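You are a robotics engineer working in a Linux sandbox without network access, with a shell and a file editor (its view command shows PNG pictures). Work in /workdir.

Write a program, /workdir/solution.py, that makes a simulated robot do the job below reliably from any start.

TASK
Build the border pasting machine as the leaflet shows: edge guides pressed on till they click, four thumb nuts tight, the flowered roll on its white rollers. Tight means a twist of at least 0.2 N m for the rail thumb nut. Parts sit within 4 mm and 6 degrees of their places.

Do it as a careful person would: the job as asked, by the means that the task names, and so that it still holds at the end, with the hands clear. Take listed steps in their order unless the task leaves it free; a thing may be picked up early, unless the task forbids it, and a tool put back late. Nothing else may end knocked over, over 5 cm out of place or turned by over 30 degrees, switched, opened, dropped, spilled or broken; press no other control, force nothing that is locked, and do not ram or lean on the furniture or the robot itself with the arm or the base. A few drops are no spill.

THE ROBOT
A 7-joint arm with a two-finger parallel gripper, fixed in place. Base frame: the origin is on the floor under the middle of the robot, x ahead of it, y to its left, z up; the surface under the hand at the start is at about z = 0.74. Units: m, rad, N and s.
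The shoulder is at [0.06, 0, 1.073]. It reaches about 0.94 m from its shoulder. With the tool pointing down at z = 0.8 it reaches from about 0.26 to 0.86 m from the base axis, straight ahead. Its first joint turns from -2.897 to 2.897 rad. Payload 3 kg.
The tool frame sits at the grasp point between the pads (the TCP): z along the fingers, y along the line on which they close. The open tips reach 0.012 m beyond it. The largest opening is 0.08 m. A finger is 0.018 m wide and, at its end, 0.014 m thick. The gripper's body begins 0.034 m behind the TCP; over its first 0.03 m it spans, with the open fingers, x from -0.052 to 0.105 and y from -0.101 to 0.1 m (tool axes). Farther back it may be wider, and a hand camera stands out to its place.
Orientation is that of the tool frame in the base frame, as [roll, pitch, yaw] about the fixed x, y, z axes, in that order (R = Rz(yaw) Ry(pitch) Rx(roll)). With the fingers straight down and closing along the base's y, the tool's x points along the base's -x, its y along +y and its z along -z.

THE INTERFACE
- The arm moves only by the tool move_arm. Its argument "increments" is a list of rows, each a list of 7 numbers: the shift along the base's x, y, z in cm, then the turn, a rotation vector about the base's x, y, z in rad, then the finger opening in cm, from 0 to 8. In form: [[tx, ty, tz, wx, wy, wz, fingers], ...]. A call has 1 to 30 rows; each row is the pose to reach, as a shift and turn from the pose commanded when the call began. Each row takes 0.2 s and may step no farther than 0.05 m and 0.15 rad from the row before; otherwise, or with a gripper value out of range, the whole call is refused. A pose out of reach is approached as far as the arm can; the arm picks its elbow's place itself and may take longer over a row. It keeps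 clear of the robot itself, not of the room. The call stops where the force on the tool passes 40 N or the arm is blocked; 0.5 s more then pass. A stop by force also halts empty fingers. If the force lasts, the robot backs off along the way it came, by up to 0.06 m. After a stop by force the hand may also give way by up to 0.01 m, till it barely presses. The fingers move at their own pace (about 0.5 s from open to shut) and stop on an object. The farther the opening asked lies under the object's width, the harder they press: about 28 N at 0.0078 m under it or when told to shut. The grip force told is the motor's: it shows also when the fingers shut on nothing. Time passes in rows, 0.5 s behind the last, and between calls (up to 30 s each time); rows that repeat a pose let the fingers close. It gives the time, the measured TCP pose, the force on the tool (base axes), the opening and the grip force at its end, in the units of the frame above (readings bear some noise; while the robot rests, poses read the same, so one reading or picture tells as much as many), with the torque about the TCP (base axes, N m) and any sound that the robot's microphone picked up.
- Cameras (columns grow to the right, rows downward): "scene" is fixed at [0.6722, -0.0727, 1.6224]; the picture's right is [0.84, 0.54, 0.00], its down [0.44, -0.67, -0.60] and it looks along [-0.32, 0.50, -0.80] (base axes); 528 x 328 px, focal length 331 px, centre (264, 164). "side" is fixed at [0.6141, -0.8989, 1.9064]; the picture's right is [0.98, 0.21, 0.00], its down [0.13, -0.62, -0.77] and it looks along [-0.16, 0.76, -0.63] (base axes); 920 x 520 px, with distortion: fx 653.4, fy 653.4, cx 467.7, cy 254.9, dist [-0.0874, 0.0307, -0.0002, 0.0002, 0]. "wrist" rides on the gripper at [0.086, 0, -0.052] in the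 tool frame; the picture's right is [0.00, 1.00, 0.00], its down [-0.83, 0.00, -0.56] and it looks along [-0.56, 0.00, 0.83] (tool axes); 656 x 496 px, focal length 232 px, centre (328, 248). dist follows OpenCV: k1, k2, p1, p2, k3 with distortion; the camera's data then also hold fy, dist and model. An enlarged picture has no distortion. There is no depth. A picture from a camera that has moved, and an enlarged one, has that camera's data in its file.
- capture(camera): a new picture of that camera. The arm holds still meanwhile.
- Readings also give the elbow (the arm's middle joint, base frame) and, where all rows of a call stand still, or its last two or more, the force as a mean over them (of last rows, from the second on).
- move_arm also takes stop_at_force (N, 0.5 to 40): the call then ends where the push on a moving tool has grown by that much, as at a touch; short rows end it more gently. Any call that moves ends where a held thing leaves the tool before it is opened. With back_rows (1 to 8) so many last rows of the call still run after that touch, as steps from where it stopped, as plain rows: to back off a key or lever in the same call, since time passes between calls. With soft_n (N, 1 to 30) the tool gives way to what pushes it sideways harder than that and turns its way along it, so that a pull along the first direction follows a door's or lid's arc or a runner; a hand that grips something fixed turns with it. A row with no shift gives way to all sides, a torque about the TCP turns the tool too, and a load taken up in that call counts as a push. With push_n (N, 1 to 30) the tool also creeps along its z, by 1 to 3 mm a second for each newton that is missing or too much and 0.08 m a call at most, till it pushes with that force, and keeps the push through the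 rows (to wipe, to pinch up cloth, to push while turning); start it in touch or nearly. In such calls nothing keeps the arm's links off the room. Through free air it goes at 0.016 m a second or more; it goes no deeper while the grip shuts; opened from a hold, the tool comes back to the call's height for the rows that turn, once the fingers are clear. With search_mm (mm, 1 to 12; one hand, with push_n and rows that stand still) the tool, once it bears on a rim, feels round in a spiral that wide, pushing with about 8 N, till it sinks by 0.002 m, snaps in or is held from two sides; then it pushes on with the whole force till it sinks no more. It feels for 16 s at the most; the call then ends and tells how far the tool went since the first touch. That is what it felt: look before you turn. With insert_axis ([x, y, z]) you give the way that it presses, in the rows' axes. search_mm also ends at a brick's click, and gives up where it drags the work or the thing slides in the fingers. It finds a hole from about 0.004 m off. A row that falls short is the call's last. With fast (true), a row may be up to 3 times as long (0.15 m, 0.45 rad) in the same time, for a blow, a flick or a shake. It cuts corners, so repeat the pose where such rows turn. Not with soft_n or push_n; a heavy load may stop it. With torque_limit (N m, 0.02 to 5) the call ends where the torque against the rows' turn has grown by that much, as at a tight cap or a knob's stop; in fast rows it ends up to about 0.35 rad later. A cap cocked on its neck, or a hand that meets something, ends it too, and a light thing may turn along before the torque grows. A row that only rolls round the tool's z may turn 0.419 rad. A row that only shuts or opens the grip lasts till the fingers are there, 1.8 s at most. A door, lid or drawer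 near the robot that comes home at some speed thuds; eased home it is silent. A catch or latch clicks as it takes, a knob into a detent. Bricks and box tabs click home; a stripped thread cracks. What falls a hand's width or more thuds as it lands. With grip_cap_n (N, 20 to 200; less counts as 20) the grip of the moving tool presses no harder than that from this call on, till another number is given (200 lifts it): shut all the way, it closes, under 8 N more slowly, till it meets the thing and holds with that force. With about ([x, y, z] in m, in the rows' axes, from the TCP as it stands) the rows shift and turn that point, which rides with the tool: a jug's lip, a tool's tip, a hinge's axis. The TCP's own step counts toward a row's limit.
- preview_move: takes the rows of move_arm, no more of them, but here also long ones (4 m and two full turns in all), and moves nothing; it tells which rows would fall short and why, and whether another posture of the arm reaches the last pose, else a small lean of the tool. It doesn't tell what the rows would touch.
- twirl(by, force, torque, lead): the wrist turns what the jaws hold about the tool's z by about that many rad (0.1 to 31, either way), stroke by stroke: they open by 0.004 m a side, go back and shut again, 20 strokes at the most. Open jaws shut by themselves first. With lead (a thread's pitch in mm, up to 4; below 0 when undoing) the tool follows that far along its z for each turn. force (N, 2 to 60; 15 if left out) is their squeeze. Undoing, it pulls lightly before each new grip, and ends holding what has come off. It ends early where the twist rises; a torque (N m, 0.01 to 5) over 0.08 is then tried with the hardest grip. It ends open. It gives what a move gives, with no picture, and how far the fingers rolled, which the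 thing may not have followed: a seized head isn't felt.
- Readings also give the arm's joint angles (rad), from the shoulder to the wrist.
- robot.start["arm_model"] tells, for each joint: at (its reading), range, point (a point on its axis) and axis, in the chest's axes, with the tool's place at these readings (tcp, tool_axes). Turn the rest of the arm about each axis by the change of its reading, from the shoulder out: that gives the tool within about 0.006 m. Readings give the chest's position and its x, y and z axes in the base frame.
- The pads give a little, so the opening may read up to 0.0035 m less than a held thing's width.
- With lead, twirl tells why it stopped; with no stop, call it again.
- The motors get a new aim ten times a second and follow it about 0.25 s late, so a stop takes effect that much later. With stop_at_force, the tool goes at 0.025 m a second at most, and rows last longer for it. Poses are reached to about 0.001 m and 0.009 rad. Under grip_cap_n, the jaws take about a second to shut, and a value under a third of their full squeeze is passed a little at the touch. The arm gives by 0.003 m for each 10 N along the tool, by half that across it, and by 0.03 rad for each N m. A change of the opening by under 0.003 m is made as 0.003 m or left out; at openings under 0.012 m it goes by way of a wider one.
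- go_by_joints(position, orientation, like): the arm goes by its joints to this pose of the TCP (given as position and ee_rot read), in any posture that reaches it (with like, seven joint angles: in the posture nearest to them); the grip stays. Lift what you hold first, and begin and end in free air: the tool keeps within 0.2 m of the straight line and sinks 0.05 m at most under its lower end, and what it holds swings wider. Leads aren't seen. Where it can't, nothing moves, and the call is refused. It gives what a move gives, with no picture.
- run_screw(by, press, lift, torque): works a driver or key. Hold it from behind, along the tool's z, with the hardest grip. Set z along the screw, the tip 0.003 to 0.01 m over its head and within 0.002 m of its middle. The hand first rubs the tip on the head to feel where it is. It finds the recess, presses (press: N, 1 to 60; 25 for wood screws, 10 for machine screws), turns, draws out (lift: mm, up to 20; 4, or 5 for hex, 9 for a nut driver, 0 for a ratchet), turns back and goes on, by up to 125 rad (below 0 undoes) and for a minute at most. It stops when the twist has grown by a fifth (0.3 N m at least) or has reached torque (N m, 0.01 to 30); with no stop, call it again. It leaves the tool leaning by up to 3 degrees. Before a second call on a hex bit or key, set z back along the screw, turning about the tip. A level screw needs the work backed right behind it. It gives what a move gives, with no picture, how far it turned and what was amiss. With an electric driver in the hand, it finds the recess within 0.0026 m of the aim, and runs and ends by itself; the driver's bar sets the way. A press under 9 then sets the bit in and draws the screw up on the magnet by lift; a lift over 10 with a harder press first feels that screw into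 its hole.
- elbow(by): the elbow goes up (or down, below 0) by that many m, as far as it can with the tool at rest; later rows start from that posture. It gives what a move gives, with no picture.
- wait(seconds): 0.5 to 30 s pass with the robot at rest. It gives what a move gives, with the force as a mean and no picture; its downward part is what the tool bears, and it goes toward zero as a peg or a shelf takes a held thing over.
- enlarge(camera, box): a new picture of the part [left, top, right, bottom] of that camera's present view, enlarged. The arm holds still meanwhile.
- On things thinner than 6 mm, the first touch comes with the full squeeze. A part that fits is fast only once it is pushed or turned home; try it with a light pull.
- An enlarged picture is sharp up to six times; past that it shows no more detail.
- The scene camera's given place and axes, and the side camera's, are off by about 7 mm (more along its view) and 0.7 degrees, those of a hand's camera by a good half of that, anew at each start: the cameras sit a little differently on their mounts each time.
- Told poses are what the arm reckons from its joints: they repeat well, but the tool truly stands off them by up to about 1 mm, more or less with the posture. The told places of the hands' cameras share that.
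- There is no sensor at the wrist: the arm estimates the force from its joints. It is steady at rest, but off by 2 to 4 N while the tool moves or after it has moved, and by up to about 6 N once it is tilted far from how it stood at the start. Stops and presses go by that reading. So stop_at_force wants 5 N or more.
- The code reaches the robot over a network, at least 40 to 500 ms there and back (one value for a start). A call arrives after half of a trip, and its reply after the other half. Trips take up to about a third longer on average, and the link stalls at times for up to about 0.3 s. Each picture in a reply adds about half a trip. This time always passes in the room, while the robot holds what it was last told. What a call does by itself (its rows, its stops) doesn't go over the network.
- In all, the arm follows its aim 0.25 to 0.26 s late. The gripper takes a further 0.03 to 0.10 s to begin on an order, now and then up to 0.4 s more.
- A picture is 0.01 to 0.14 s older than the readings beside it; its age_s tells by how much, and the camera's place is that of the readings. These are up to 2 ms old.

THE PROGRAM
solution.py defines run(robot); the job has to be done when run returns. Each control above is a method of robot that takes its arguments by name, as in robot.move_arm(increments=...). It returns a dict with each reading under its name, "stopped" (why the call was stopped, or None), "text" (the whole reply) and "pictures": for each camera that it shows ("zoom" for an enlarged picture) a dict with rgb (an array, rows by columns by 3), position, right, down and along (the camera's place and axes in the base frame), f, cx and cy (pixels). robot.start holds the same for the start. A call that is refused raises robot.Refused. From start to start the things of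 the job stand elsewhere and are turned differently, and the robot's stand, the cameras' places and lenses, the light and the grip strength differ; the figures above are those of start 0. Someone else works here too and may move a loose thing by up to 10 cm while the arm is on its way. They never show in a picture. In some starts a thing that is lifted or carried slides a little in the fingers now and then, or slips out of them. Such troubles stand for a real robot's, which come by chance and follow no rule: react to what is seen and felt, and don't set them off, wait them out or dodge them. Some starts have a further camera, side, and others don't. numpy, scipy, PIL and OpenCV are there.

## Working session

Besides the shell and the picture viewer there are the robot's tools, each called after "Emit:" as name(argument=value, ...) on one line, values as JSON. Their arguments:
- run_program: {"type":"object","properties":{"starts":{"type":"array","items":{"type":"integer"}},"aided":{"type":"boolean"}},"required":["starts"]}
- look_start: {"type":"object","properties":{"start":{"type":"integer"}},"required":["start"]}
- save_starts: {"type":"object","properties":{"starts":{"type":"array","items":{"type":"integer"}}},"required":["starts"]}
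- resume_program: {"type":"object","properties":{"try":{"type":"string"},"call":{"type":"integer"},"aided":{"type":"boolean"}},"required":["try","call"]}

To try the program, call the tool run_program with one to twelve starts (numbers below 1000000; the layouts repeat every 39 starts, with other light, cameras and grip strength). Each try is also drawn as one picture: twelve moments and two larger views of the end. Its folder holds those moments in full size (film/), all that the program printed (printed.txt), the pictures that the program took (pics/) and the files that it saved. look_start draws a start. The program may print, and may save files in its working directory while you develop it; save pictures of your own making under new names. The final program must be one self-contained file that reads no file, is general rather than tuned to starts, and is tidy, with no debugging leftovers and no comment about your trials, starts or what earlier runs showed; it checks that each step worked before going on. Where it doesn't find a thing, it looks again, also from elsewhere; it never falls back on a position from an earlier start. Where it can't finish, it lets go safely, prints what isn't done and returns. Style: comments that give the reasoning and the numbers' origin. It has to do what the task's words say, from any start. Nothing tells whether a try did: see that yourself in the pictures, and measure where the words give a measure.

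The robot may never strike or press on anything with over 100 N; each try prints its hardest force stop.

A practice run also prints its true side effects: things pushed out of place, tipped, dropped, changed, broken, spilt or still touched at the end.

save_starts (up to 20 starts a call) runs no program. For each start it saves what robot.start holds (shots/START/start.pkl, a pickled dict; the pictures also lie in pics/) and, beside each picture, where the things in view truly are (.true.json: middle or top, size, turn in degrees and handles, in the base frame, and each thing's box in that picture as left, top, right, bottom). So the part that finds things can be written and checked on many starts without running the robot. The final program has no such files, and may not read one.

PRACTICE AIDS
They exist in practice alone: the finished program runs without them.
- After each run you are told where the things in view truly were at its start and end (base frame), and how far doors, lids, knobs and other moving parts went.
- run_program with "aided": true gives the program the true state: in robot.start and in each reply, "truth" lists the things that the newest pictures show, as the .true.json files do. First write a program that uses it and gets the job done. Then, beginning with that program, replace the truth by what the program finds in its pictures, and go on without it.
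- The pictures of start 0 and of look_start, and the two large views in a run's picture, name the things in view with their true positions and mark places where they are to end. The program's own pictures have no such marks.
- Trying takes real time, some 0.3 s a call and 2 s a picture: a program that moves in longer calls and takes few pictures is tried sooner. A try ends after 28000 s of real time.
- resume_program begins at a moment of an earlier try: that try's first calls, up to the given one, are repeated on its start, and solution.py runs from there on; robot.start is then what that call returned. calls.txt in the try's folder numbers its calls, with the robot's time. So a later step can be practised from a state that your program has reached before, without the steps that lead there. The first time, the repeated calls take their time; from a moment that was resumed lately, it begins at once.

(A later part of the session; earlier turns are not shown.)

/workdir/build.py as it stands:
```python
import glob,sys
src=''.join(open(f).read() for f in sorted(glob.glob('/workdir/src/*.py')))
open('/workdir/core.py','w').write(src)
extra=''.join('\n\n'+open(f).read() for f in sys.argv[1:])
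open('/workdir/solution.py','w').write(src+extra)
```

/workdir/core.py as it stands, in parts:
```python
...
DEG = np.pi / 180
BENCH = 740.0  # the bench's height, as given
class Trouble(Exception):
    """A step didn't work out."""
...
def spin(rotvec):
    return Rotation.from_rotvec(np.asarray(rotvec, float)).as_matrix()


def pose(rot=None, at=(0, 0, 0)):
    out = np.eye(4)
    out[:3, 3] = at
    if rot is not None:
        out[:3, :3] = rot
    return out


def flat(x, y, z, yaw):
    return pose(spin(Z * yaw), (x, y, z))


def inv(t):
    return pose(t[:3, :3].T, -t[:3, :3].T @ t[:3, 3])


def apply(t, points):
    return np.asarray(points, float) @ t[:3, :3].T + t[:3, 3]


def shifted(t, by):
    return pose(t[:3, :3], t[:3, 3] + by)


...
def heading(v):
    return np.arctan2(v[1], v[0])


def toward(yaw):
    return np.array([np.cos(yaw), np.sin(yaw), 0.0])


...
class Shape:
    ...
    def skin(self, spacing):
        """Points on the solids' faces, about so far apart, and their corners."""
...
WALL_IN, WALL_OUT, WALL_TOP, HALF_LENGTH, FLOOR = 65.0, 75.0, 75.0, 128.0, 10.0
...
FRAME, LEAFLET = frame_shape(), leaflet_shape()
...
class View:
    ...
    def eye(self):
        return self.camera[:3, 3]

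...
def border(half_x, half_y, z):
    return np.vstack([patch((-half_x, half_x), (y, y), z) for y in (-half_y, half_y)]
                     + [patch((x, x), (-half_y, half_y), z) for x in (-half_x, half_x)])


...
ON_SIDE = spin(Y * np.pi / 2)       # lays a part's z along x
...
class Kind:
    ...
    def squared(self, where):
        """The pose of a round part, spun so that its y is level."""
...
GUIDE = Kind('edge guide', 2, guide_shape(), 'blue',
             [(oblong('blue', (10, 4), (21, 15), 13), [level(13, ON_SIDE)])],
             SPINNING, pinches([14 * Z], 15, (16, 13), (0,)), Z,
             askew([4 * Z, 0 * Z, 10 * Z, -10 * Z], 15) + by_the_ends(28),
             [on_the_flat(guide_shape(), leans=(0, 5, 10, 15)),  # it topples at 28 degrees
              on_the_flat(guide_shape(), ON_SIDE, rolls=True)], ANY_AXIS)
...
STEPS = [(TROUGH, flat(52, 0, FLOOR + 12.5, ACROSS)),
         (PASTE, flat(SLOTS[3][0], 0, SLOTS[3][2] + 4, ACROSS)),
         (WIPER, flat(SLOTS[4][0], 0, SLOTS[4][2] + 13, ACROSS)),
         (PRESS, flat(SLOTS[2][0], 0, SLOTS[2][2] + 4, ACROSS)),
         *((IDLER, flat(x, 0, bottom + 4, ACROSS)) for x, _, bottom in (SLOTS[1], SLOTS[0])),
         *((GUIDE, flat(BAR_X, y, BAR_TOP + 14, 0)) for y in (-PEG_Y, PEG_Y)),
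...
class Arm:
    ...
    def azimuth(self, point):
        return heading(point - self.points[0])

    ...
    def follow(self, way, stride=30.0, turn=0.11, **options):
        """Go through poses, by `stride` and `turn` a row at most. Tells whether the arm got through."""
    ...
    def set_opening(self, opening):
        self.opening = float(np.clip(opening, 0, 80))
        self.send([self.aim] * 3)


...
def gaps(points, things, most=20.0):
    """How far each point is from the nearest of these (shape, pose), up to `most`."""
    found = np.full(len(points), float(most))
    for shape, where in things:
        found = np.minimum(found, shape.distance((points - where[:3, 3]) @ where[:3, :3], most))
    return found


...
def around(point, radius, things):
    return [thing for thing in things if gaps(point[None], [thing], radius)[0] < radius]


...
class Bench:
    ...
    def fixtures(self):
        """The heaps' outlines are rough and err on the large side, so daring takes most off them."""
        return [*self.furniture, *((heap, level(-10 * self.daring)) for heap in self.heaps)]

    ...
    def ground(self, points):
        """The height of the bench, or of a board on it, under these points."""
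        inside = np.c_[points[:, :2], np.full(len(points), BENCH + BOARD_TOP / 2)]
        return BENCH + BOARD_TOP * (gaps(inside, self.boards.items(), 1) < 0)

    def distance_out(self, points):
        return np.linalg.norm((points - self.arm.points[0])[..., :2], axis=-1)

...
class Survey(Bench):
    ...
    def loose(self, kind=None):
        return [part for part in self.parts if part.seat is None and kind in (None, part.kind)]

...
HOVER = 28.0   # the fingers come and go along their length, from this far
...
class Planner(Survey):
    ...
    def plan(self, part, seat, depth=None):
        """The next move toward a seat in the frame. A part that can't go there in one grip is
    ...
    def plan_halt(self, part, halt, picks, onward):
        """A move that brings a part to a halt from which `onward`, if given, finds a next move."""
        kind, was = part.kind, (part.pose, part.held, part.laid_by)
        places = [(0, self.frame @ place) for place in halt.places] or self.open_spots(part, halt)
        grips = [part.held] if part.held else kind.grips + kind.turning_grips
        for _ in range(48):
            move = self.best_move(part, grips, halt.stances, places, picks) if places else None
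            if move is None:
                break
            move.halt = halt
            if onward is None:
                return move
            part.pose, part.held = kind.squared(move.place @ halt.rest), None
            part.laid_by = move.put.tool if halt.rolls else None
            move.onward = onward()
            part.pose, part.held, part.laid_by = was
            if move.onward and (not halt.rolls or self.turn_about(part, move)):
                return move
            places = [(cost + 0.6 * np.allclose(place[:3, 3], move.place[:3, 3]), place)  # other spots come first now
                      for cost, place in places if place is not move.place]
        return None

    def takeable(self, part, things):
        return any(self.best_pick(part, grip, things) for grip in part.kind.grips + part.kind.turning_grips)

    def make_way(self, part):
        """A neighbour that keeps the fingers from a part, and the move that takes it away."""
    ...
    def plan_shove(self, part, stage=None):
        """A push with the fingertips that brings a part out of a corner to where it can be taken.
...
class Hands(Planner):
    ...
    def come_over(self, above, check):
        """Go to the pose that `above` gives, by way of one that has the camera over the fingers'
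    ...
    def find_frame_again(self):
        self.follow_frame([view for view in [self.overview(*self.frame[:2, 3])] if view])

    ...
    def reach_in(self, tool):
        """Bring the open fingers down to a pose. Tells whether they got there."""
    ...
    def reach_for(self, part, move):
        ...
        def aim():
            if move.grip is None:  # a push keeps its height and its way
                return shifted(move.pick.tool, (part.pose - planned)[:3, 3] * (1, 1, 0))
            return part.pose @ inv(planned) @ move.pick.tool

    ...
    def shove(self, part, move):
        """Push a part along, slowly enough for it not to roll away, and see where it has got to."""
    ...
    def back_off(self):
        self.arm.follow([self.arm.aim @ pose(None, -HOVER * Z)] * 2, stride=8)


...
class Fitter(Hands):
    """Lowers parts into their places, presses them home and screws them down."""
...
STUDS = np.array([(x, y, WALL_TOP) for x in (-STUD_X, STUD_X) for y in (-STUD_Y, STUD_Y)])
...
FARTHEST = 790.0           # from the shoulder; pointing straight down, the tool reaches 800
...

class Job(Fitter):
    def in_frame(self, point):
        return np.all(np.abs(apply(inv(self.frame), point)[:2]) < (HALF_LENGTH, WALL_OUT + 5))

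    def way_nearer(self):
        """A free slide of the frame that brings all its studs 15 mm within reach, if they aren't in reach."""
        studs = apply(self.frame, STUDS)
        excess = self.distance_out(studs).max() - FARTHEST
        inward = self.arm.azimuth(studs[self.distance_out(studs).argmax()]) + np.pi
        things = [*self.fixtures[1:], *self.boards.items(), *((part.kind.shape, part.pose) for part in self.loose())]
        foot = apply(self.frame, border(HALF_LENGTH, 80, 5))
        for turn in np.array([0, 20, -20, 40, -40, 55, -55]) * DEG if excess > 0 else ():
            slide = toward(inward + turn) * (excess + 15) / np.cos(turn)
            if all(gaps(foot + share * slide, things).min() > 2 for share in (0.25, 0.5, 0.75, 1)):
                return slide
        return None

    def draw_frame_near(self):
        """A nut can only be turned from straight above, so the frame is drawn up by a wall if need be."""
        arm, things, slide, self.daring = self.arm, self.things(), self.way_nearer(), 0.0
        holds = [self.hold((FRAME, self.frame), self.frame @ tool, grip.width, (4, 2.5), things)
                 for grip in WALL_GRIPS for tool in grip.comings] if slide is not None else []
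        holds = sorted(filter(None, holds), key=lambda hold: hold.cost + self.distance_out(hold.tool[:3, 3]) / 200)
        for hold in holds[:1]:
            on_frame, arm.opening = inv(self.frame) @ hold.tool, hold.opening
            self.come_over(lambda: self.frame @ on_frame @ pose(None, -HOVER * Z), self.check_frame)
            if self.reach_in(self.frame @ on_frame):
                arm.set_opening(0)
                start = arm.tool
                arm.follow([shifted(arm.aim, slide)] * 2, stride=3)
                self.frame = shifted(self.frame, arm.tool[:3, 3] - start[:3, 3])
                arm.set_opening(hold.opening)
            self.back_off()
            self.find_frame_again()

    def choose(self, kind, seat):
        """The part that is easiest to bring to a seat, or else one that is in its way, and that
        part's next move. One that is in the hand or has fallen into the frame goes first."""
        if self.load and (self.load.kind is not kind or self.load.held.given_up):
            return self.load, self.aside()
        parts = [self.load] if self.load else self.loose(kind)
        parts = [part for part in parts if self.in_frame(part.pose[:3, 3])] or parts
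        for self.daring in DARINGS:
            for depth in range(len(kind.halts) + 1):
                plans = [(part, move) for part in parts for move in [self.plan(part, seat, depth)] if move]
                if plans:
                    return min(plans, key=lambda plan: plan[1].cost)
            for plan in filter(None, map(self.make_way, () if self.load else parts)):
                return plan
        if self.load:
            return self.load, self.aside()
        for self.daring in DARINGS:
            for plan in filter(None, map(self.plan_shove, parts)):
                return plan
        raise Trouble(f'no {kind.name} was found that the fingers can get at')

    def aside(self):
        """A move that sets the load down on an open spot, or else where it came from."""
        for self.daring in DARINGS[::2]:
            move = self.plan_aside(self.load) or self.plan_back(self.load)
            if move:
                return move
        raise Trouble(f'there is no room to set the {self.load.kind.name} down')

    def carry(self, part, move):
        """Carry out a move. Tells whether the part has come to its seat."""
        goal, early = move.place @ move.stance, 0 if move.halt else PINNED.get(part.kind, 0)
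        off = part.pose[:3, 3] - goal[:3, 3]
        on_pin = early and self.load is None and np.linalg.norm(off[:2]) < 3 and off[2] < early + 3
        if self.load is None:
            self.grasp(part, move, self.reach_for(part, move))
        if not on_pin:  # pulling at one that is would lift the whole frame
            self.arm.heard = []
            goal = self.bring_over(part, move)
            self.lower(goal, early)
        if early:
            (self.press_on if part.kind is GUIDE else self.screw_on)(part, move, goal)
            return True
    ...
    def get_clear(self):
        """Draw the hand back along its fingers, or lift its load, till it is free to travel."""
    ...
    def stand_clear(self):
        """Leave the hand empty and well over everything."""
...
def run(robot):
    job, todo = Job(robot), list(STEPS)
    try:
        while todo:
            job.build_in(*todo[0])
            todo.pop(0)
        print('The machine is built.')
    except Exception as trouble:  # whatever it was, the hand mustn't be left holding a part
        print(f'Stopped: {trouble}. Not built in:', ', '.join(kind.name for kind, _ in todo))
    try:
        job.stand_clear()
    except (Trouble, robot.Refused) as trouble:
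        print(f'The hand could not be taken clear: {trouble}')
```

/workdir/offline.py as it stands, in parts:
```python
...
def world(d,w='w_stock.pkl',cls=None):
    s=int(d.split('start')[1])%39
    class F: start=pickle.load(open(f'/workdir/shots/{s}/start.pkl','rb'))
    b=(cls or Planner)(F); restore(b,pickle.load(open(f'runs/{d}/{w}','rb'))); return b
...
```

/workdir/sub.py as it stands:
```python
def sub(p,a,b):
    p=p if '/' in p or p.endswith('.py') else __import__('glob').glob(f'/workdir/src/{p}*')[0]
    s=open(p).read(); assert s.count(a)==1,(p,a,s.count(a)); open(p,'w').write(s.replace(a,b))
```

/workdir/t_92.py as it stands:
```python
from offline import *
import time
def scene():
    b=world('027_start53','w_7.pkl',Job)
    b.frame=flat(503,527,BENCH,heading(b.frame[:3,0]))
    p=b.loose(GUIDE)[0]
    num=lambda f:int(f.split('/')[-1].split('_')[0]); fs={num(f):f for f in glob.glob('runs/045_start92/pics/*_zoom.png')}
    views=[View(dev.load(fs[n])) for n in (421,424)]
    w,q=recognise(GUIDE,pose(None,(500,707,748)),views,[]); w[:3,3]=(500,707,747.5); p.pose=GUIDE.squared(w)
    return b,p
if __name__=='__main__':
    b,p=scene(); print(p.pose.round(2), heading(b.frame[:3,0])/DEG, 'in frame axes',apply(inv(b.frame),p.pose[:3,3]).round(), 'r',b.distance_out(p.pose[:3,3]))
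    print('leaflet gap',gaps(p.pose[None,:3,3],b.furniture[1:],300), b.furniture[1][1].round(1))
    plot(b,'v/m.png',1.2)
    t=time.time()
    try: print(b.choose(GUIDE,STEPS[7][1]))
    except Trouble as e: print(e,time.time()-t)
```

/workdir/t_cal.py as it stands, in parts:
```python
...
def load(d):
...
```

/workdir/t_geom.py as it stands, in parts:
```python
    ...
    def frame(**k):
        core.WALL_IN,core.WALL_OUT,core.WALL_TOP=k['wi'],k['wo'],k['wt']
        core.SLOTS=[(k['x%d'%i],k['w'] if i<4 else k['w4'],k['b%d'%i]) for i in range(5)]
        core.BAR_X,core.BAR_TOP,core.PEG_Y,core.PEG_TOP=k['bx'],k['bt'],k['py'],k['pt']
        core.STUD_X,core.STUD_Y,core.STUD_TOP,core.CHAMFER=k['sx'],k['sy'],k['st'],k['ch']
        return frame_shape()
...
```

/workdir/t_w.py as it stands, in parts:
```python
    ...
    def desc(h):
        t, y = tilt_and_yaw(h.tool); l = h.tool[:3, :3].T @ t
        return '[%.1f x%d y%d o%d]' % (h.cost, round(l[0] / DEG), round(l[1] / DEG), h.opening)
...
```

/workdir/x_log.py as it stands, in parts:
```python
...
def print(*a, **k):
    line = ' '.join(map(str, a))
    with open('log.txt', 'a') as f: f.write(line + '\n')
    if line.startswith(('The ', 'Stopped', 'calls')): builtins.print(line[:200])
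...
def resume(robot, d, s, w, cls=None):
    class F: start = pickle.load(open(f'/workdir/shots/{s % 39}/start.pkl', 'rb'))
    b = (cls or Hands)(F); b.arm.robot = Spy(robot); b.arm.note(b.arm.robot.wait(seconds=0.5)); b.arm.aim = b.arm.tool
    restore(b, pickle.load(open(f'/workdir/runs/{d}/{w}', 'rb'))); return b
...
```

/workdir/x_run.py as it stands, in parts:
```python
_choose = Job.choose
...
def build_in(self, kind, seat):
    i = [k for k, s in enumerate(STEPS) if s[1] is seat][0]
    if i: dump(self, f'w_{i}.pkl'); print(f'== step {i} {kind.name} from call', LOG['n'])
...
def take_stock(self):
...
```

```bash
cd /workdir && cat > t_92g.py <<'E'
from t_92 import *
import json,sys
b,p=scene(); kind=p.kind
t=json.load(open(glob.glob('shots/14/pics/*scene*.true.json')[0]))
print([x for x in (t if isinstance(t,list) else t.get('things',t)) if 'frame' in str(x)][:1])
f0=b.frame.copy(); b.daring=1.6
print('axes',f0[:2,0].round(2),f0[:2,1].round(2))
for dy in (0,-10,-20,-30,-45,-60):
    row=[]
    for dx in (-30,-15,0,15,30,45):
        b.frame=f0@pose(None,(dx,dy,0))
        things=around(p.pose[:3,3],350,b.things(p))
        others=[*b.fixtures[1:],*b.boards.items()]
        free=gaps(apply(b.frame,border(HALF_LENGTH,80,5)),others).min()>2
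        row.append(('T' if b.takeable(p,things) else '-')+(' ' if free else 'x'))
    print(dy,row,flush=True)
E
time timeout 500 python -u t_92g.py
```

```text
[{'name': 'pasting machine frame', 'centre': [0.519, 0.549, 0.789], 'size': [0.256, 0.16, 0.099], 'yaw': -46.0, 'tilt': 0, 'foot_top_z': [0.74, 0.839], 'box': [232, 108, 314, 198]}]
axes [ 0.69 -0.72] [0.72 0.69]
0 ['- ', '- ', '- ', '- ', 'Tx', 'Tx']
-10 ['- ', '- ', '- ', '- ', 'Tx', 'Tx']
-20 ['- ', '- ', '- ', '- ', 'Tx', 'Tx']
-30 ['T ', 'T ', 'T ', 'T ', 'Tx', 'Tx']
-45 ['T ', 'T ', 'T ', 'T ', 'Tx', 'Tx']
-60 ['T ', 'T ', 'T ', 'T ', 'Tx', 'Tx']
real	0m29.018s
user	0m28.770s
sys	0m0.117s
```

```bash
cd /workdir && cat > t_moved.py <<'E'
"""python t_moved.py seed seconds: small parts moved by 5..10 cm to a free level spot"""
from offline import *
import sys,time,os
runs=sorted(d.split('/')[1] for d in glob.glob('runs/0[234]*') if os.path.exists(f'{d}/w_13.pkl') and os.path.exists(f'{d}/w_stock.pkl') and d.split('/')[1][:3] in ('027','028','029','030','035','036','037','039','041'))
by={int(d.split('start')[1])%39:d for d in runs}; runs=sorted(by.values())
def case(seed):
    rng=np.random.default_rng(seed); d=runs[rng.integers(len(runs))]
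    step=int(rng.choice([6,7,10,11,12,13])); kind=STEPS[step][0]
    b=world(d,f'w_{step}.pkl',Job); ps=b.loose(kind)
    if not ps: return None
    p=ps[rng.integers(len(ps))]
    for _ in range(200):
        at=p.pose[:3,3]+rng.uniform(50,100)*toward(rng.uniform(0,7)); rot=spin(Z*rng.uniform(0,7))@(ON_SIDE if kind is GUIDE else np.eye(3))
        sk=kind.skin@rot.T+at*(1,1,0); w=pose(rot,np.r_[at[:2],(b.ground(sk)-sk[:,2]).max()])
        if np.ptp(b.ground(sk))==0 and gaps(apply(w,kind.skin)+6*Z,b.things(p)).min()>3 and np.all(np.abs(apply(inv(b.top[0]),at)[:2])<b.top[1]-30) and not b.in_frame(at):
            p.pose=kind.squared(w); return d,step,b,p
if __name__=='__main__':
    t0=time.time(); seed=int(sys.argv[1]); n=0
    while time.time()-t0<float(sys.argv[2]):
        seed+=1; c=case(seed)
        if not c: continue
        d,step,b,p=c; n+=1; at=p.pose[:3,3]; b.daring=1.6; t=time.time()
        if b.takeable(p,around(at,300,b.things(p))): continue
        res='way' if b.make_way(p) else 'shove' if b.plan_shove(p) else 'FAIL'
        print(seed,d,p.kind.name,f'r={b.distance_out(at):.0f} frame={gaps(at[None],[(FRAME,b.frame)],200)[0]:.0f} fixt={gaps(at[None],b.fixtures[1:],200)[0]:.0f}',res,f'{time.time()-t:.0f}s n={n}',flush=True)
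    print('cases',n,'layouts',len(runs))
E
(OMP_NUM_THREADS=1 timeout 420 python -u t_moved.py 0 330 > a.txt 2>&1 &  OMP_NUM_THREADS=1 timeout 420 python -u t_moved.py 10000 330 > b.txt 2>&1; wait); cat a.txt b.txt
```

```text
12 037_start110 edge guide r=849 frame=200 fixt=33 way 5s n=12
32 041_start231 edge guide r=838 frame=200 fixt=43 shove 43s n=32
102 035_start97 edge guide r=880 frame=200 fixt=65 FAIL 82s n=102
136 041_start80 edge guide r=832 frame=47 fixt=51 FAIL 26s n=136
142 027_start46 edge guide r=926 frame=200 fixt=63 FAIL 41s n=142
156 041_start80 edge guide r=835 frame=65 fixt=70 FAIL 34s n=156
171 039_start155 edge guide r=926 frame=200 fixt=117 FAIL 72s n=171
cases 171 layouts 38
10006 035_start79 edge guide r=912 frame=200 fixt=51 FAIL 57s n=6
10014 029_start57 edge guide r=868 frame=102 fixt=47 shove 45s n=14
10024 036_start60 edge guide r=921 frame=200 fixt=109 FAIL 77s n=24
10035 036_start60 edge guide r=857 frame=200 fixt=65 way 5s n=35
10055 039_start155 edge guide r=917 frame=200 fixt=115 FAIL 75s n=55
10075 036_start65 edge guide r=816 frame=64 fixt=25 shove 19s n=75
10079 039_start109 edge guide r=845 frame=200 fixt=50 shove 60s n=79
cases 79 layouts 38
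```

```bash
cd /workdir && cp src_bak14/50_plan.py src/50_plan.py && diff -r src src_bak14 && cat x_run.py && sed -n 1,60p x_log.py && cat dbg.py && sed -n 385,440p runs/045_start92/calls.txt | cut -c1-150
```

```text
_choose = Job.choose
def choose(self, kind, seat):
    t = time.time(); part, m = _choose(self, kind, seat)
    kind = part.kind; print(kind.name, 'g%.1f' % m.grip.cost if m.grip else 'shove: ' + str(r1((m.put.tool - m.pick.tool)[:2, 3], 0)), desc(m.pick), desc(m.put), ('halt%d' % (kind.halts.index(m.halt) if m.halt in kind.halts else 9)) if m.halt else 'seat', 'daring', self.daring, 'call', LOG['n'], '%.0fs' % (time.time() - t), 'at', r1(part.pose[:3, 3], 0))
    return part, m
Job.choose = choose
_build_in = Job.build_in
def build_in(self, kind, seat):
    i = [k for k, s in enumerate(STEPS) if s[1] is seat][0]
    if i: dump(self, f'w_{i}.pkl'); print(f'== step {i} {kind.name} from call', LOG['n'])
    try: _build_in(self, kind, seat)
    except Exception:
        import traceback; print(traceback.format_exc()[-1500:]); dump(self, 'w_end.pkl'); raise
Job.build_in = build_in
_take_stock = Survey.take_stock
def take_stock(self):
    _take_stock(self); dump(self, 'w_stock.pkl'); print('== step 0 trough from call', LOG['n'])
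    print('   stock', {k.name: self.missing(k) for k in KINDS if self.missing(k)}, 'boards', len(self.boards), 'fixtures', len(self.fixtures), 'mount', r1(difference(self.camera.mount, np.eye(4)) * [1, 1, 1, 57.3, 57.3, 57.3]))
Survey.take_stock = take_stock
_way_nearer = Job.way_nearer
def way_nearer(self):
    s = _way_nearer(self); r = self.distance_out(apply(self.frame, STUDS)).max()
    if r > FARTHEST: print('draw: r %.0f' % r, s if s is None else r1(s), 'call', LOG['n'])
    return s
Job.way_nearer = way_nearer
_lower = Fitter.lower
def lower(self, goal, early=0.0):
    try: _lower(self, goal, early)
    finally: print('   lowered', r1(difference(self.arm.tool, goal @ self.load.held.tool)[:3]), 'F', r1(self.arm.force))
Fitter.lower = lower
_run = run
def run(robot):
    spy = Spy(robot); spy.Refused = robot.Refused; t = time.time()
    _run(spy); print('calls', LOG['n'], 'real %.0f s' % (time.time() - t))
# ---- development only
import pickle, time, sys
LOG = {'n': 0, 'truth': {}, 'quiet': False, 'tools': {}}
import builtins
def print(*a, **k):
    line = ' '.join(map(str, a))
    with open('log.txt', 'a') as f: f.write(line + '\n')
    if line.startswith(('The ', 'Stopped', 'calls')): builtins.print(line[:200])
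def r1(v, n=1): return np.round(np.asarray(v, float), n).tolist()
KEYS = ('time', 'position', 'ee_rot', 'contact', 'moment', 'gripper', 'finger_', 'joint', 'elbow', 'chest')
class Spy:
    def __init__(self, robot): self.robot, self.start = robot, robot.start
    def __getattr__(self, name):
        def call(**k):
            r = getattr(self.robot, name)(**k); LOG['n'] += 1
            for t in r.get('truth', ()): LOG['truth'][(t['name'], tuple(np.round(t['centre'], 2)))] = t
            if name == 'enlarge':
                LOG['pic'] = LOG['n']; LOG['tools'][LOG['n']] = LOG['last']; pickle.dump(LOG['tools'], open('tools.pkl', 'wb'))
            if 'position' in r: LOG['last'] = (r['position'], r['ee_rot'], r['gripper_width'])
            if name == 'enlarge': pass
            elif 'position' in r and name != 'wait':
                opts = {a: b for a, b in k.items() if a != 'increments'}
                if set(opts) - {'stop_at_force'} or r['stopped'] or 'heard' in r['text']:
                    print(f"   #{LOG['n']} {name} rows={len(k.get('increments', ()))} {opts} t={r['time']:.0f} z={r['position'][2]*1000:.1f} F={r1(r['contact_force'])} w={r['gripper_width']*1000:.1f} q3={r['joint angles'][2]:.2f} {str(r['stopped'] or '')[:90]}", [l for l in r['text'].split('\n') if ':' not in l or l.startswith('heard') or name == 'twirl' and not l.startswith(KEYS)] or '')
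            return r
        return call
_fit = fit
def fit(shape, colour, where, views, *a, **k):
    w, q = _fit(shape, colour, where, views, *a, **k)
    caller = sys._getframe(1).f_code.co_name
    if caller not in ('<genexpr>', '<listcomp>', 'samples', 'take_stock', 'stand_frame', 'check_grip', 'follow_frame'):
        ax = k.get('axes', np.eye(3)); d = difference(w, where)
        print(f"   fit {caller} {colour} pic{LOG.get('pic')} n={len(views)} q={q:.2f} d={r1(d[:3] @ ax)} r={r1(d[3:] @ ax / DEG)}")
        if LOG.get('draw') and caller != 'recognise':
            for i, v in enumerate(views):
                im = np.clip(v.rgb, 0, 255).astype(np.uint8).copy(); e = Edges(v, shape, colour, w, 1.0, k.get('others', ()))
                for p in (e.pixels if e.count else ()): cv2.circle(im, (int((p[0]-.5)*16), int((p[1]-.5)*16)), 14, (255, 0, 255), -1, cv2.LINE_AA, 4)
                cv2.imwrite(f"fit_{LOG.get('pic'):04d}_{i}_{caller}.jpg", im[..., ::-1])
    return w, q
def desc(h):
    t, y = tilt_and_yaw(h.tool); l = h.tool[:3, :3].T @ t
    return '[%.1f x%d y%d o%d]' % (h.cost, round(l[0] / DEG), round(l[1] / DEG), h.opening)
def dump(b, name):
    shapes = {id(s): n for n, s in dict(BENCH_SLAB=BENCH_SLAB, LEAFLET=LEAFLET, ROLLER_BOARD=ROLLER_BOARD, RAIL_BOARD=RAIL_BOARD).items()}
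    pickle.dump(dict(n=LOG['n'], frame=b.frame, top=b.top, mount=b.camera.mount, seat=b.camera.seat, balance=b.camera.balance, opening=b.arm.opening,
                     boards=[(shapes[id(s)], w) for s, w in b.boards.items()], fixtures=[(shapes.get(id(s)) or s.solids[0][0], w) for s, w in b.fixtures],
                     parts=[(KINDS.index(p.kind), p.pose, p.seat) for p in b.parts]), open(name, 'wb'))
def restore(b, st):
    b.frame, b.top = st['frame'], st['top']; b.camera.mount, b.camera.seat, b.camera.balance = st['mount'], st['seat'], st['balance']
    b.furniture = [(globals()[s], w) for s, w in st['fixtures'] if isinstance(s, str)]; b.heaps = [Shape().solid(s) for s, w in st['fixtures'] if not isinstance(s, str)]; b.parts = []; b.arm.opening = st['opening']
    b.boards = {globals()[s]: w for s, w in st['boards']}
    for k, w, seat in st['parts']:
        b.parts.append(Part(KINDS[k], w)); b.parts[-1].seat = seat

_check_grip = 0
_fit_load = Hands.fit_load
def fit_load(self, shape, view, slides, shift, turn):
    w, q = _fit_load(self, shape, view, slides, shift, turn); d = difference(inv(self.arm.tool) @ w, inv(self.load.held.tool))
    how = 'learn' if shift[0] == 1 else ('imprint' if isinstance(shape, Imprint) else 'model') + ('' if shift[2] == 2 else '-fixed')
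    print(f"   grip pic{LOG['pic']} q={q:.2f} d={r1(d[:3])} r={r1(d[3:] / DEG)} w={self.arm.width:.1f} {how}")
def overlay(view, items, crop=False):
    im=np.clip(view.rgb,0,255).astype(np.uint8).copy(); pts=[]
    for shape,where,*rest in items:
        e=Edges(view,shape,'white',where,1.0,rest[0] if rest else ())
        if not e.count: continue
        pts.append(e.pixels)
        for p,r in zip(e.pixels,e.rim):
            cv2.circle(im,(int((p[0]-.5)*16),int((p[1]-.5)*16)),14,(255,0,255) if r else (0,255,255),-1,cv2.LINE_AA,4)
    if crop and pts:
        pts=np.vstack(pts); a=np.maximum(pts.min(0)-30,0).astype(int); b=(pts.max(0)+30).astype(int); im=im[a[1]:b[1],a[0]:b[0]]
    return im
385 892.6 s move_arm
386 894.4 s move_arm
387 895.8 s wait
388 896.3 s enlarge
389 898.3 s move_arm
390 899.8 s wait
391 900.2 s enlarge
392 907.4 s move_arm
393 908.8 s wait
394 909.3 s enlarge
395 911.2 s move_arm
396 913.5 s move_arm
397 915.2 s move_arm
398 917.2 s move_arm
399 921.9 s move_arm
400 923.3 s wait
401 923.8 s enlarge
402 929.0 s move_arm
403 930.4 s wait
404 930.8 s enlarge
405 939.7 s move_arm
406 941.1 s wait
407 941.6 s enlarge
408 944.8 s move_arm
409 946.2 s wait
410 946.7 s enlarge
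411 948.3 s move_arm
412 952.2 s move_arm
413 954.1 s move_arm
414 955.5 s wait
415 955.9 s enlarge
416 957.9 s move_arm
417 959.3 s wait
418 959.8 s enlarge
419 964.5 s move_arm
420 965.9 s wait
421 966.4 s enlarge
422 969.2 s move_arm
423 970.7 s wait
424 971.2 s enlarge
425 973.0 s wait
426 973.4 s enlarge
427 975.3 s move_arm
428 981.0 s move_arm
429 982.3 s move_arm
430 983.7 s move_arm
431 985.0 s move_arm
432 986.4 s move_arm
433 988.1 s move_arm
434 990.1 s move_arm
435 993.9 s move_arm
436 995.3 s wait
437 995.8 s enlarge
438 1000.9 s move_arm
439 1002.4 s wait
440 1002.8 s enlarge
```

```bash
cd /workdir && cat > e13.py <<'E'
from sub import sub
s=open('src/70_job.py').read()
i,j=s.index('class Job(Fitter):'),s.index('    def choose(self, kind, seat):')
s=s[:i]+'''class Job(Fitter):
    slid = 0 * Z  # how far the frame has been moved out of a part's way

    def in_frame(self, point):
        return np.all(np.abs(apply(inv(self.frame), point)[:2]) < (HALF_LENGTH, WALL_OUT + 5))

    def slides_freely(self, slide):
        things = [*self.fixtures[1:], *self.boards.items(), *((part.kind.shape, part.pose) for part in self.loose())]
        foot = apply(self.frame, border(HALF_LENGTH, 80, 5))
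        return all(gaps(foot + share * slide, things).min() > 2 for share in (0.25, 0.5, 0.75, 1))

    def slide_frame(self, slide):
        """Take the frame by a wall and slide it over the bench. Gives how far it has gone."""
        arm, was = self.arm, self.frame
        holds = [self.hold((FRAME, self.frame), self.frame @ tool, grip.width, (4, 2.5), self.things())
                 for grip in WALL_GRIPS for tool in grip.comings]
        holds = sorted(filter(None, holds), key=lambda hold: hold.cost + self.distance_out(hold.tool[:3, 3]) / 200)
        for hold in holds[:1]:
            on_frame, arm.opening = inv(self.frame) @ hold.tool, hold.opening
            self.come_over(lambda: self.frame @ on_frame @ pose(None, -HOVER * Z), self.check_frame)
            if self.reach_in(self.frame @ on_frame):
                arm.set_opening(0)
                start = arm.tool
                arm.follow([shifted(arm.aim, slide)] * 2, stride=3)
                self.frame = shifted(self.frame, arm.tool[:3, 3] - start[:3, 3])
                arm.set_opening(hold.opening)
            self.back_off()
            self.find_frame_again()
        return (self.frame - was)[:3, 3] * (1, 1, 0)

    def draw_frame_near(self):
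        """A nut can only be turned from straight above, so studs that are too far out for that are
        brought 15 mm within reach."""
        studs, self.daring = apply(self.frame, STUDS), 0.0
        excess = self.distance_out(studs).max() - FARTHEST
        inward = self.arm.azimuth(studs[self.distance_out(studs).argmax()]) + np.pi
        for turn in np.array([0, 20, -20, 40, -40, 55, -55]) * DEG if excess > 0 else ():
            slide = toward(inward + turn) * (excess + 15) / np.cos(turn)
            if self.slides_freely(slide):
                self.slide_frame(slide)
                break

    def slide_frame_aside(self, kind, seat):
        """The last resort: slide the frame away from a part beside it that the hand has no room at."""
        was, self.daring = self.frame, 0.0
        parts = [part for part in self.loose(kind) if not self.in_frame(part.pose[:3, 3])]
        for length, way, part in itertools.product((45, 70), (-Y, Y, -X, X), parts):
            slide = length * was[:3, :3] @ way
            if (self.slides_freely(slide) and np.linalg.norm(self.slid + slide) < 100
                    and self.distance_out(apply(was, STUDS) + slide).max() < FARTHEST):
                self.frame = shifted(was, slide)
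                helps = self.takeable(part, self.things(part)) and self.plan(part, seat)
                self.frame = was
                if helps:
                    self.slid = self.slid + self.slide_frame(slide)
                    return
        raise Trouble(f'no {kind.name} was found that the fingers can get at')

    def slide_frame_back(self):
        """Nothing is to end out of its place, so a slide aside is undone once it has served."""
        for _ in range(2):
            if np.linalg.norm(self.slid) > 8 and self.slides_freely(-self.slid):
                try:
                    self.daring = 0.0
                    self.slid = self.slid + self.slide_frame(-self.slid)
                except Trouble as trouble:
                    print(f'frame: {trouble}')
                    self.get_clear()

'''+s[j:]
open('src/70_job.py','w').write(s)
sub('70','''        """The part that is easiest to bring to a seat, or else one that is in its way, and that
        part's next move. One that is in the hand or has fallen into the frame goes first."""''',
'''        """The part that is easiest to bring to a seat, or else one that is in its way, and that
        part's next move, if any. One that is in the hand or has fallen into the frame goes first."""''')
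sub('70','''                return plan
        raise Trouble(f'no {kind.name} was found that the fingers can get at')

    def aside(self):''','''                return plan
        return None, None

    def aside(self):''')
sub('70','''                if move.grip is None:
                    self.shove(part, move)
''','''                if move is None:
                    self.slide_frame_aside(kind, seat)
                elif move.grip is None:
                    self.shove(part, move)
''')
sub('70','''            todo.pop(0)
        print('The machine is built.')
''','''            todo.pop(0)
            job.slide_frame_back()
        print('The machine is built.')
        if np.linalg.norm(job.slid) > 20:
            print('The frame could not be put back where it stood.')
''')
E
python e13.py && python build.py && cp sol_045.py solution.py && awk 'length>120' core.py && cat > t_92h.py <<'E'
from t_92 import *
b,p=scene(); log=[]
def fake(slide):
    print('slide',slide.round(),flush=True); b.frame=shifted(b.frame,slide); return slide
b.slide_frame=fake
t=time.time(); b.slide_frame_aside(GUIDE,STEPS[7][1]); print(time.time()-t,b.slid)
q,m=b.choose(GUIDE,STEPS[7][1]); print(b.daring,m.cost,desc(m.pick),desc(m.put),m.place[:3,3],time.time()-t)
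holds=[b.hold((FRAME,b.frame),b.frame@tool,g.width,(4,2.5),b.things()) for g in WALL_GRIPS for tool in g.comings]; print([h and round(h.cost,1) for h in holds])
p.seat=STEPS[7][1]; b.slide_frame_back(); print(b.slid)
E
time timeout 300 python -u t_92h.py
```

```text
slide [-32. -31.   0.]
7.359916925430298 [-32.45756968 -31.16899373   0.        ]
0.0 7.269029977911744 [1.7 x2 y10 o36] [0.0 x0 y0 o36] [284.69018574 664.31879845 748.        ] 15.286715745925903
[np.float64(1.7), np.float64(2.3), np.float64(1.0), np.float64(1.6), np.float64(0.0), np.float64(0.7), np.float64(0.0), np.float64(0.7), np.float64(1.6), np.float64(0.5), np.float64(1.6), np.float64(0.5)]
slide [32. 31. -0.]
[0. 0. 0.]
real	0m19.789s
user	0m18.767s
sys	0m0.170s
```

```bash
cd /workdir && cat x_try.py x_looks.py; cat src/35*.py | sed -n 1,60p
```

```text
def run(robot):
    b = resume(robot, '039_start192', 36, 'w_end.pkl', Job); b.arm.robot.Refused = robot.Refused
    b.confirm(b.loose(NUT)[0])
    for step in STEPS[13:]: b.build_in(*step)
    b.stand_clear(); print('The end')
def run(robot):
    spy = Spy(robot); spy.Refused = robot.Refused; job = Job(spy); job.take_stock()
    def say(name): builtins.print(name, 'missing', {k.name: job.missing(k) for k in KINDS if job.missing(k)}, 'nuts', [r1(p.pose[:3, 3], 0) for p in job.loose(NUT)], 'frame', r1(job.frame[:3, 3]), 'heaps', len(job.heaps), 'boards', len(job.boards), 'call', LOG['n'])
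    say('stock')
    overviews = job.overviews
    def spy_over(*a):
        v = overviews(*a); builtins.print(len(v), 'views'); return v
    job.overviews = spy_over
    for look in LOOKS[2:]:
        job.look_round(*look); say(str(look))


# ---------------------------------------------------------------- the hand's camera

def pads_shape():
    """The edges of the black pads that the camera sees with the fingers wide open."""
    shape = Shape(0.5)
    for k in (-1, 1):
        shape.line((9.1, 49.55 * k, -4.5), (9.1, 49.55 * k, 8.5), X, 0.01 * k * Y - X)
        shape.line((8.3, 43 * k, 10.15), (8.3, 48.5 * k, 10.15), X, 0.01 * Z - X)
        shape.line((9.1, 43 * k, -5.65), (9.1, 48 * k, -5.65), X, -Z)
        shape.line((-9, 43 * k, -5.5), (-9, 48 * k, -5.5), -Z, Z - 0.01 * X)
    return shape


class Camera:
    """Takes the pictures, and learns how the camera truly sits on the hand and how it tints."""

    def __init__(self, arm):
        self.arm = arm
        self.lens = View(arm.robot.start['pictures']['wrist'])
        self.seat = inv(arm.tool) @ self.lens.told
        self.mount, self.balance = np.eye(4), np.ones(3)

    def picture(self, points):
        """A picture from where the hand is, enlarged as far as it still holds these points."""
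        lens = self.lens
        self.arm.rest()
        lens.camera = self.arm.tool @ self.seat @ self.mount
        pixels = np.clip(lens.project(points), 0, lens.size)
        size = lens.size * np.clip((np.ptp(pixels, axis=0) / lens.size).max(), 1 / 6, 1)
        corner = np.clip((pixels.min(0) + pixels.max(0) - size) / 2, 0, lens.size - size)
        reply = self.arm.robot.enlarge(camera='wrist', box=[int(v) for v in (*corner, *(corner + size))])
        view = View(reply['pictures']['zoom'], self.balance)
        # The place told with a picture drifts against the arm's readings as the hand turns.
        view.told, view.camera = self.arm.tool @ self.seat, lens.camera
        view.screens = [(fingers_shape(self.arm.width), self.arm.tool), (PALM, self.arm.tool)]
        return view

    def viewpoint(self, target, distance, side, slant):
        """The tool's pose that sees a target from a heading, `slant` off the vertical. The target
        lies 22 degrees off the tool's z, in the middle of what the fingers leave free."""
        rot = spin(Z * side) @ spin(Y * (slant - 22 * DEG)) @ DOWN
        eye = target + distance * (np.sin(slant) * toward(side) + np.cos(slant) * Z)
        return pose(rot, eye - rot @ self.seat[:3, 3])

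    def learn_tint(self, views, points):
        """Balance the colours on points of which most lie on the bare bench."""
        rgb = np.vstack([view.sample(view.rgb, view.project(points[view.shows(points)])[None])[0]
                         for view in views if view.shows(points).any()]) + 1
        ratios = rgb / rgb[:, 1:2] / (BENCH_RGB / BENCH_RGB[1])
        gain = 1 / np.median(ratios[np.all(np.abs(ratios - 1) < 0.2, axis=1)], axis=0)
        self.balance = self.balance * gain
        for view in views:
            view.tint(gain)

    def learn_mount(self, views, frame, pads_view, tool):
        """Find the mount with which the pads lie on the tool and views of the frame from all
        sides agree; gives the frame's pose. The frame alone tells it well enough for the pads to
        be found, and these then fix the camera's place against the fingers."""
```

```bash
cd /workdir && grep -n "def resume" -A16 x_*.py dev*.py | head -40; python - <<'E'
s=open('x_run.py').read()
i,j=s.index('_way_nearer = Job.way_nearer'),s.index('_lower = Fitter.lower')
s=s[:i]+'''_slide_frame = Job.slide_frame
def slide_frame(self, slide):
    print('slide_frame', r1(slide), 'call', LOG['n']); went = _slide_frame(self, slide); print('   went', r1(went)); return went
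Job.slide_frame = slide_frame
'''+s[j:]
s=s.replace("part, m = _choose(self, kind, seat)\n","part, m = _choose(self, kind, seat)\n    if m is None: print('no move', '%.0fs' % (time.time() - t)); return part, m\n")
open('x_run.py','w').write(s)
E
```

```text
x_log.py:73:def resume(robot, d, s, w, cls=None):
x_log.py-74-    class F: start = pickle.load(open(f'/workdir/shots/{s % 39}/start.pkl', 'rb'))
x_log.py-75-    b = (cls or Hands)(F); b.arm.robot = Spy(robot); b.arm.note(b.arm.robot.wait(seconds=0.5)); b.arm.aim = b.arm.tool
x_log.py-76-    restore(b, pickle.load(open(f'/workdir/runs/{d}/{w}', 'rb'))); return b
x_log.py-77-_tighten = Fitter.tighten
x_log.py-78-def tighten(self):
x_log.py-79-    seen, send = [], self.arm.send
x_log.py-80-    def spy(*a, **k): r = send(*a, **k); seen.append((self.arm.twist, difference(self.arm.tool, self.arm.aim)[5] / 0.03)); return r
x_log.py-81-    self.arm.send = spy
x_log.py-82-    try: t = _tighten(self)
x_log.py-83-    finally: del self.arm.send
x_log.py-84-    seen = np.array(seen[-37:]); idle = seen[:7].mean(0)
x_log.py-85-    print('   tighten', round(t, 2), 'idle', r1(idle, 2), 'sd', r1(seen[:7].std(0), 2), 'Mz', r1(seen[8:-1, 0] - idle[0], 2), 'lag', r1(seen[8:-1, 1] - idle[1], 2)); return t
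x_log.py-86-Fitter.tighten = tighten
```

```bash
cd /workdir && cat > x_try.py <<'E'
def run(robot):
    b = resume(robot, '027_start53', 14, 'w_7.pkl', Job); b.arm.robot.Refused = robot.Refused
    b.camera.mount, b.camera.balance, b.arm.opening = np.eye(4), np.ones(3), 80.0
    b.parts = [p for p in b.parts if p.seat is not None]; b.frame = flat(503, 527, BENCH, heading(b.frame[:3, 0]))
    b.arm.set_opening(80)
    b.take_stock()
    for step in STEPS[7:8]:
        b.build_in(*step); b.slide_frame_back()
    b.stand_clear(); print('The end', b.slid)
E
python build.py x_log.py x_run.py x_try.py
```

```text
(no output)
```

Emit:
resume_program(try="045_start92", call=435)

```text
start 92: the program crashed; ended at 998 s after 2 calls; force stops 0; side effects: none; picture: runs/046_start92/film.png
truly, at the start (base frame, m): pasting machine frame middle [0.519, 0.549, 0.789], turned -46.0 degrees; ribbed paste roller middle [0.183, 0.774, 0.776], turned -44.0 degrees; press roller middle [0.225, 0.734, 0.764], turned -44.0 degrees; idler roller middle [0.26, 0.701, 0.762], turned -44.0 degrees; idler roller middle [0.293, 0.669, 0.762], turned -44.0 degrees; wiper bar middle [0.328, 0.636, 0.764], turned -44.0 degrees; flowered border roll middle [0.311, 0.853, 0.773], turned -44.0 degrees; paste trough middle [0.824, 0.387, 0.76], turned -175.0 degrees; keeper rail middle [0.654, 0.278, 0.76], turned -45.0 degrees; keeper rail middle [0.685, 0.309, 0.76], turned -45.0 degrees; edge guide middle [0.41, 0.675, 0.754], turned -44.0 degrees; edge guide middle [0.324, 0.779, 0.755], turned -138.0 degrees; rail thumb nut middle [0.63, 0.425, 0.755], turned -111.0 degrees; rail thumb nut middle [0.692, 0.37, 0.755], turned -132.0 degrees; rail thumb nut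 middle [0.64, 0.222, 0.755], turned -45.0 degrees; rail thumb nut middle [0.547, 0.321, 0.755], turned 86.0 degrees
truly, at the end (base frame, m): pasting machine frame middle [0.503, 0.527, 0.789], turned -46.0 degrees; ribbed paste roller middle [0.537, 0.491, 0.783], turned -46.0 degrees; press roller middle [0.519, 0.51, 0.803], turned -46.0 degrees; idler roller middle [0.442, 0.59, 0.79], turned -46.0 degrees; idler roller middle [0.471, 0.56, 0.79], turned -46.0 degrees; wiper bar middle [0.556, 0.472, 0.798], turned 134.0 degrees; flowered border roll middle [0.311, 0.853, 0.773], turned -44.0 degrees; paste trough middle [0.538, 0.489, 0.763], turned -46.0 degrees; keeper rail middle [0.654, 0.278, 0.76], turned -45.0 degrees; keeper rail middle [0.685, 0.309, 0.76], turned -45.0 degrees; edge guide middle [0.5, 0.707, 0.748], turned 44.0 degrees; edge guide middle [0.453, 0.501, 0.802], turned 134.0 degrees; rail thumb nut middle [0.63, 0.425, 0.755], turned -111.0 degrees; rail thumb nut middle [0.692, 0.37, 0.755], turned -132.0 degrees; rail thumb nut middle [0.64, 0.222, 0.755], turned -45.0 degrees; rail thumb nut middle [0.547, 0.321, 0.755], turned 86.0 degrees
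Traceback (most recent call last):
  File "solution.py", line 2556, in run
    b.take_stock()
    ~~~~~~~~~~~~^^
  File "solution.py", line 2533, in take_stock
    _take_stock(self); dump(self, 'w_stock.pkl'); print('== step 0 trough from call', LOG['n'])
    ~~~~~~~~~~~^^^^^^
  File "solution.py", line 1461, in take_stock
    guess, view = self.find_frame()
                  ~~~~~~~~~~~~~~~^^
  File "solution.py", line 1425, in find_frame
    scene = View(self.arm.robot.start['pictures']['scene'])
                 ~~~~~~~~~~~~~~~~~~~~~~~~~~~~~~~~^^^^^^^^^
KeyError: 'scene'
```

```bash
cd /workdir && sed -i "s/^    b.take_stock()/    b.arm.robot.start = robot.capture(camera='scene')\n    b.take_stock()/" x_try.py && python build.py x_log.py x_run.py x_try.py && cat x_try.py
```

```text
def run(robot):
    b = resume(robot, '027_start53', 14, 'w_7.pkl', Job); b.arm.robot.Refused = robot.Refused
    b.camera.mount, b.camera.balance, b.arm.opening = np.eye(4), np.ones(3), 80.0
    b.parts = [p for p in b.parts if p.seat is not None]; b.frame = flat(503, 527, BENCH, heading(b.frame[:3, 0]))
    b.arm.set_opening(80)
    b.arm.robot.start = robot.capture(camera='scene')
    b.take_stock()
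    for step in STEPS[7:8]:
        b.build_in(*step); b.slide_frame_back()
    b.stand_clear(); print('The end', b.slid)
```

Emit:
resume_program(try="045_start92", call=435)

```text
start 92: the program ran to its end; ended at 1533 s after 212 calls; force stops 0; side effects: none; picture: runs/047_start92/film.png
truly, at the start (base frame, m): pasting machine frame middle [0.519, 0.549, 0.789], turned -46.0 degrees; ribbed paste roller middle [0.183, 0.774, 0.776], turned -44.0 degrees; press roller middle [0.225, 0.734, 0.764], turned -44.0 degrees; idler roller middle [0.26, 0.701, 0.762], turned -44.0 degrees; idler roller middle [0.293, 0.669, 0.762], turned -44.0 degrees; wiper bar middle [0.328, 0.636, 0.764], turned -44.0 degrees; flowered border roll middle [0.311, 0.853, 0.773], turned -44.0 degrees; paste trough middle [0.824, 0.387, 0.76], turned -175.0 degrees; keeper rail middle [0.654, 0.278, 0.76], turned -45.0 degrees; keeper rail middle [0.685, 0.309, 0.76], turned -45.0 degrees; edge guide middle [0.41, 0.675, 0.754], turned -44.0 degrees; edge guide middle [0.324, 0.779, 0.755], turned -138.0 degrees; rail thumb nut middle [0.63, 0.425, 0.755], turned -111.0 degrees; rail thumb nut middle [0.692, 0.37, 0.755], turned -132.0 degrees; rail thumb nut middle [0.64, 0.222, 0.755], turned -45.0 degrees; rail thumb nut middle [0.547, 0.321, 0.755], turned 86.0 degrees
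truly, at the end (base frame, m): pasting machine frame middle [0.497, 0.522, 0.789], turned -44.0 degrees; ribbed paste roller middle [0.533, 0.488, 0.783], turned -44.0 degrees; press roller middle [0.513, 0.506, 0.803], turned -44.0 degrees; idler roller middle [0.435, 0.584, 0.79], turned -44.0 degrees; idler roller middle [0.464, 0.553, 0.79], turned -44.0 degrees; wiper bar middle [0.55, 0.469, 0.798], turned 136.0 degrees; flowered border roll middle [0.311, 0.853, 0.773], turned -44.0 degrees; paste trough middle [0.535, 0.486, 0.763], turned -44.0 degrees; keeper rail middle [0.654, 0.278, 0.76], turned -45.0 degrees; keeper rail middle [0.685, 0.309, 0.76], turned -45.0 degrees; edge guide middle [0.522, 0.571, 0.802], turned -62.0 degrees; edge guide middle [0.448, 0.495, 0.802], turned 136.0 degrees; rail thumb nut middle [0.63, 0.425, 0.755], turned -111.0 degrees; rail thumb nut middle [0.692, 0.37, 0.755], turned -132.0 degrees; rail thumb nut middle [0.64, 0.222, 0.755], turned -45.0 degrees; rail thumb nut middle [0.547, 0.321, 0.755], turned 86.0 degrees
The end [-5.13323761 -3.98481037  0.        ]
```

```bash
cd /workdir && grep -v "^   fit\|^   grip" runs/047_start92/log.txt | cut -c1-200 | tail -40; python build.py && md5sum solution.py && awk 'length>120' solution.py | wc -l; python -m pyflakes solution.py 2>&1 | head
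```

```text
   board [-1.4, 4.0, 0.3]
   board [2.0, 1.6, 0.2]
== step 0 trough from call 96
   stock {} boards 2 fixtures 3 mount [1.9, 2.5, 0.9, -0.5, -0.2, -0.2]
== step 7 edge guide from call 96
no move 87s
slide_frame [-32.3, -31.4, -0.0] call 96
   went [-28.9, -23.4, 0.0]
edge guide g2.4 [1.7 x0 y10 o36] [0.0 x0 y0 o36] halt1 daring 0.0 call 112 8s at [500.0, 707.0, 749.0]
   lowered [-0.0, 0.4, 0.7] F [-0.2, 0.7, -0.5]
   #133 move_arm rows=8 {'fast': True} t=1372 z=764.3 F=[-0.3, 0.9, -2.6] w=57.4 q3=0.50  
   lowered [0.3, 0.1, 0.6] F [0.1, 1.8, 1.0]
edge guide g0.0 [0.0 x0 y0 o27] [1.0 x0 y0 o23] seat daring 0.0 call 156 0s at [698.0, 167.0, 763.0]
   board [-1.7, -0.6, 0.0]
   #180 move_arm rows=24 {'stop_at_force': 7.0} t=1472 z=813.9 F=[1.6, 1.0, -0.3] w=14.1 q3=0.13 stopped in row 24: the force on the tool changed by as much as was asked; the commanded po 
   lowered [-0.1, 0.1, 2.0] F [1.6, 1.0, -0.3]
   #186 move_arm rows=2 {} t=1481 z=812.6 F=[2.5, 1.3, 15.9] w=14.1 q3=0.12  ['heard: snap']
slide_frame [28.9, 23.4, -0.0] call 195
   went [23.8, 19.4, -0.0]
The end [-5.13323761 -3.98481037  0.        ]
4214e90535667634d81a80af8e0de260  solution.py
0
python3.13: No module named pyflakes
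```

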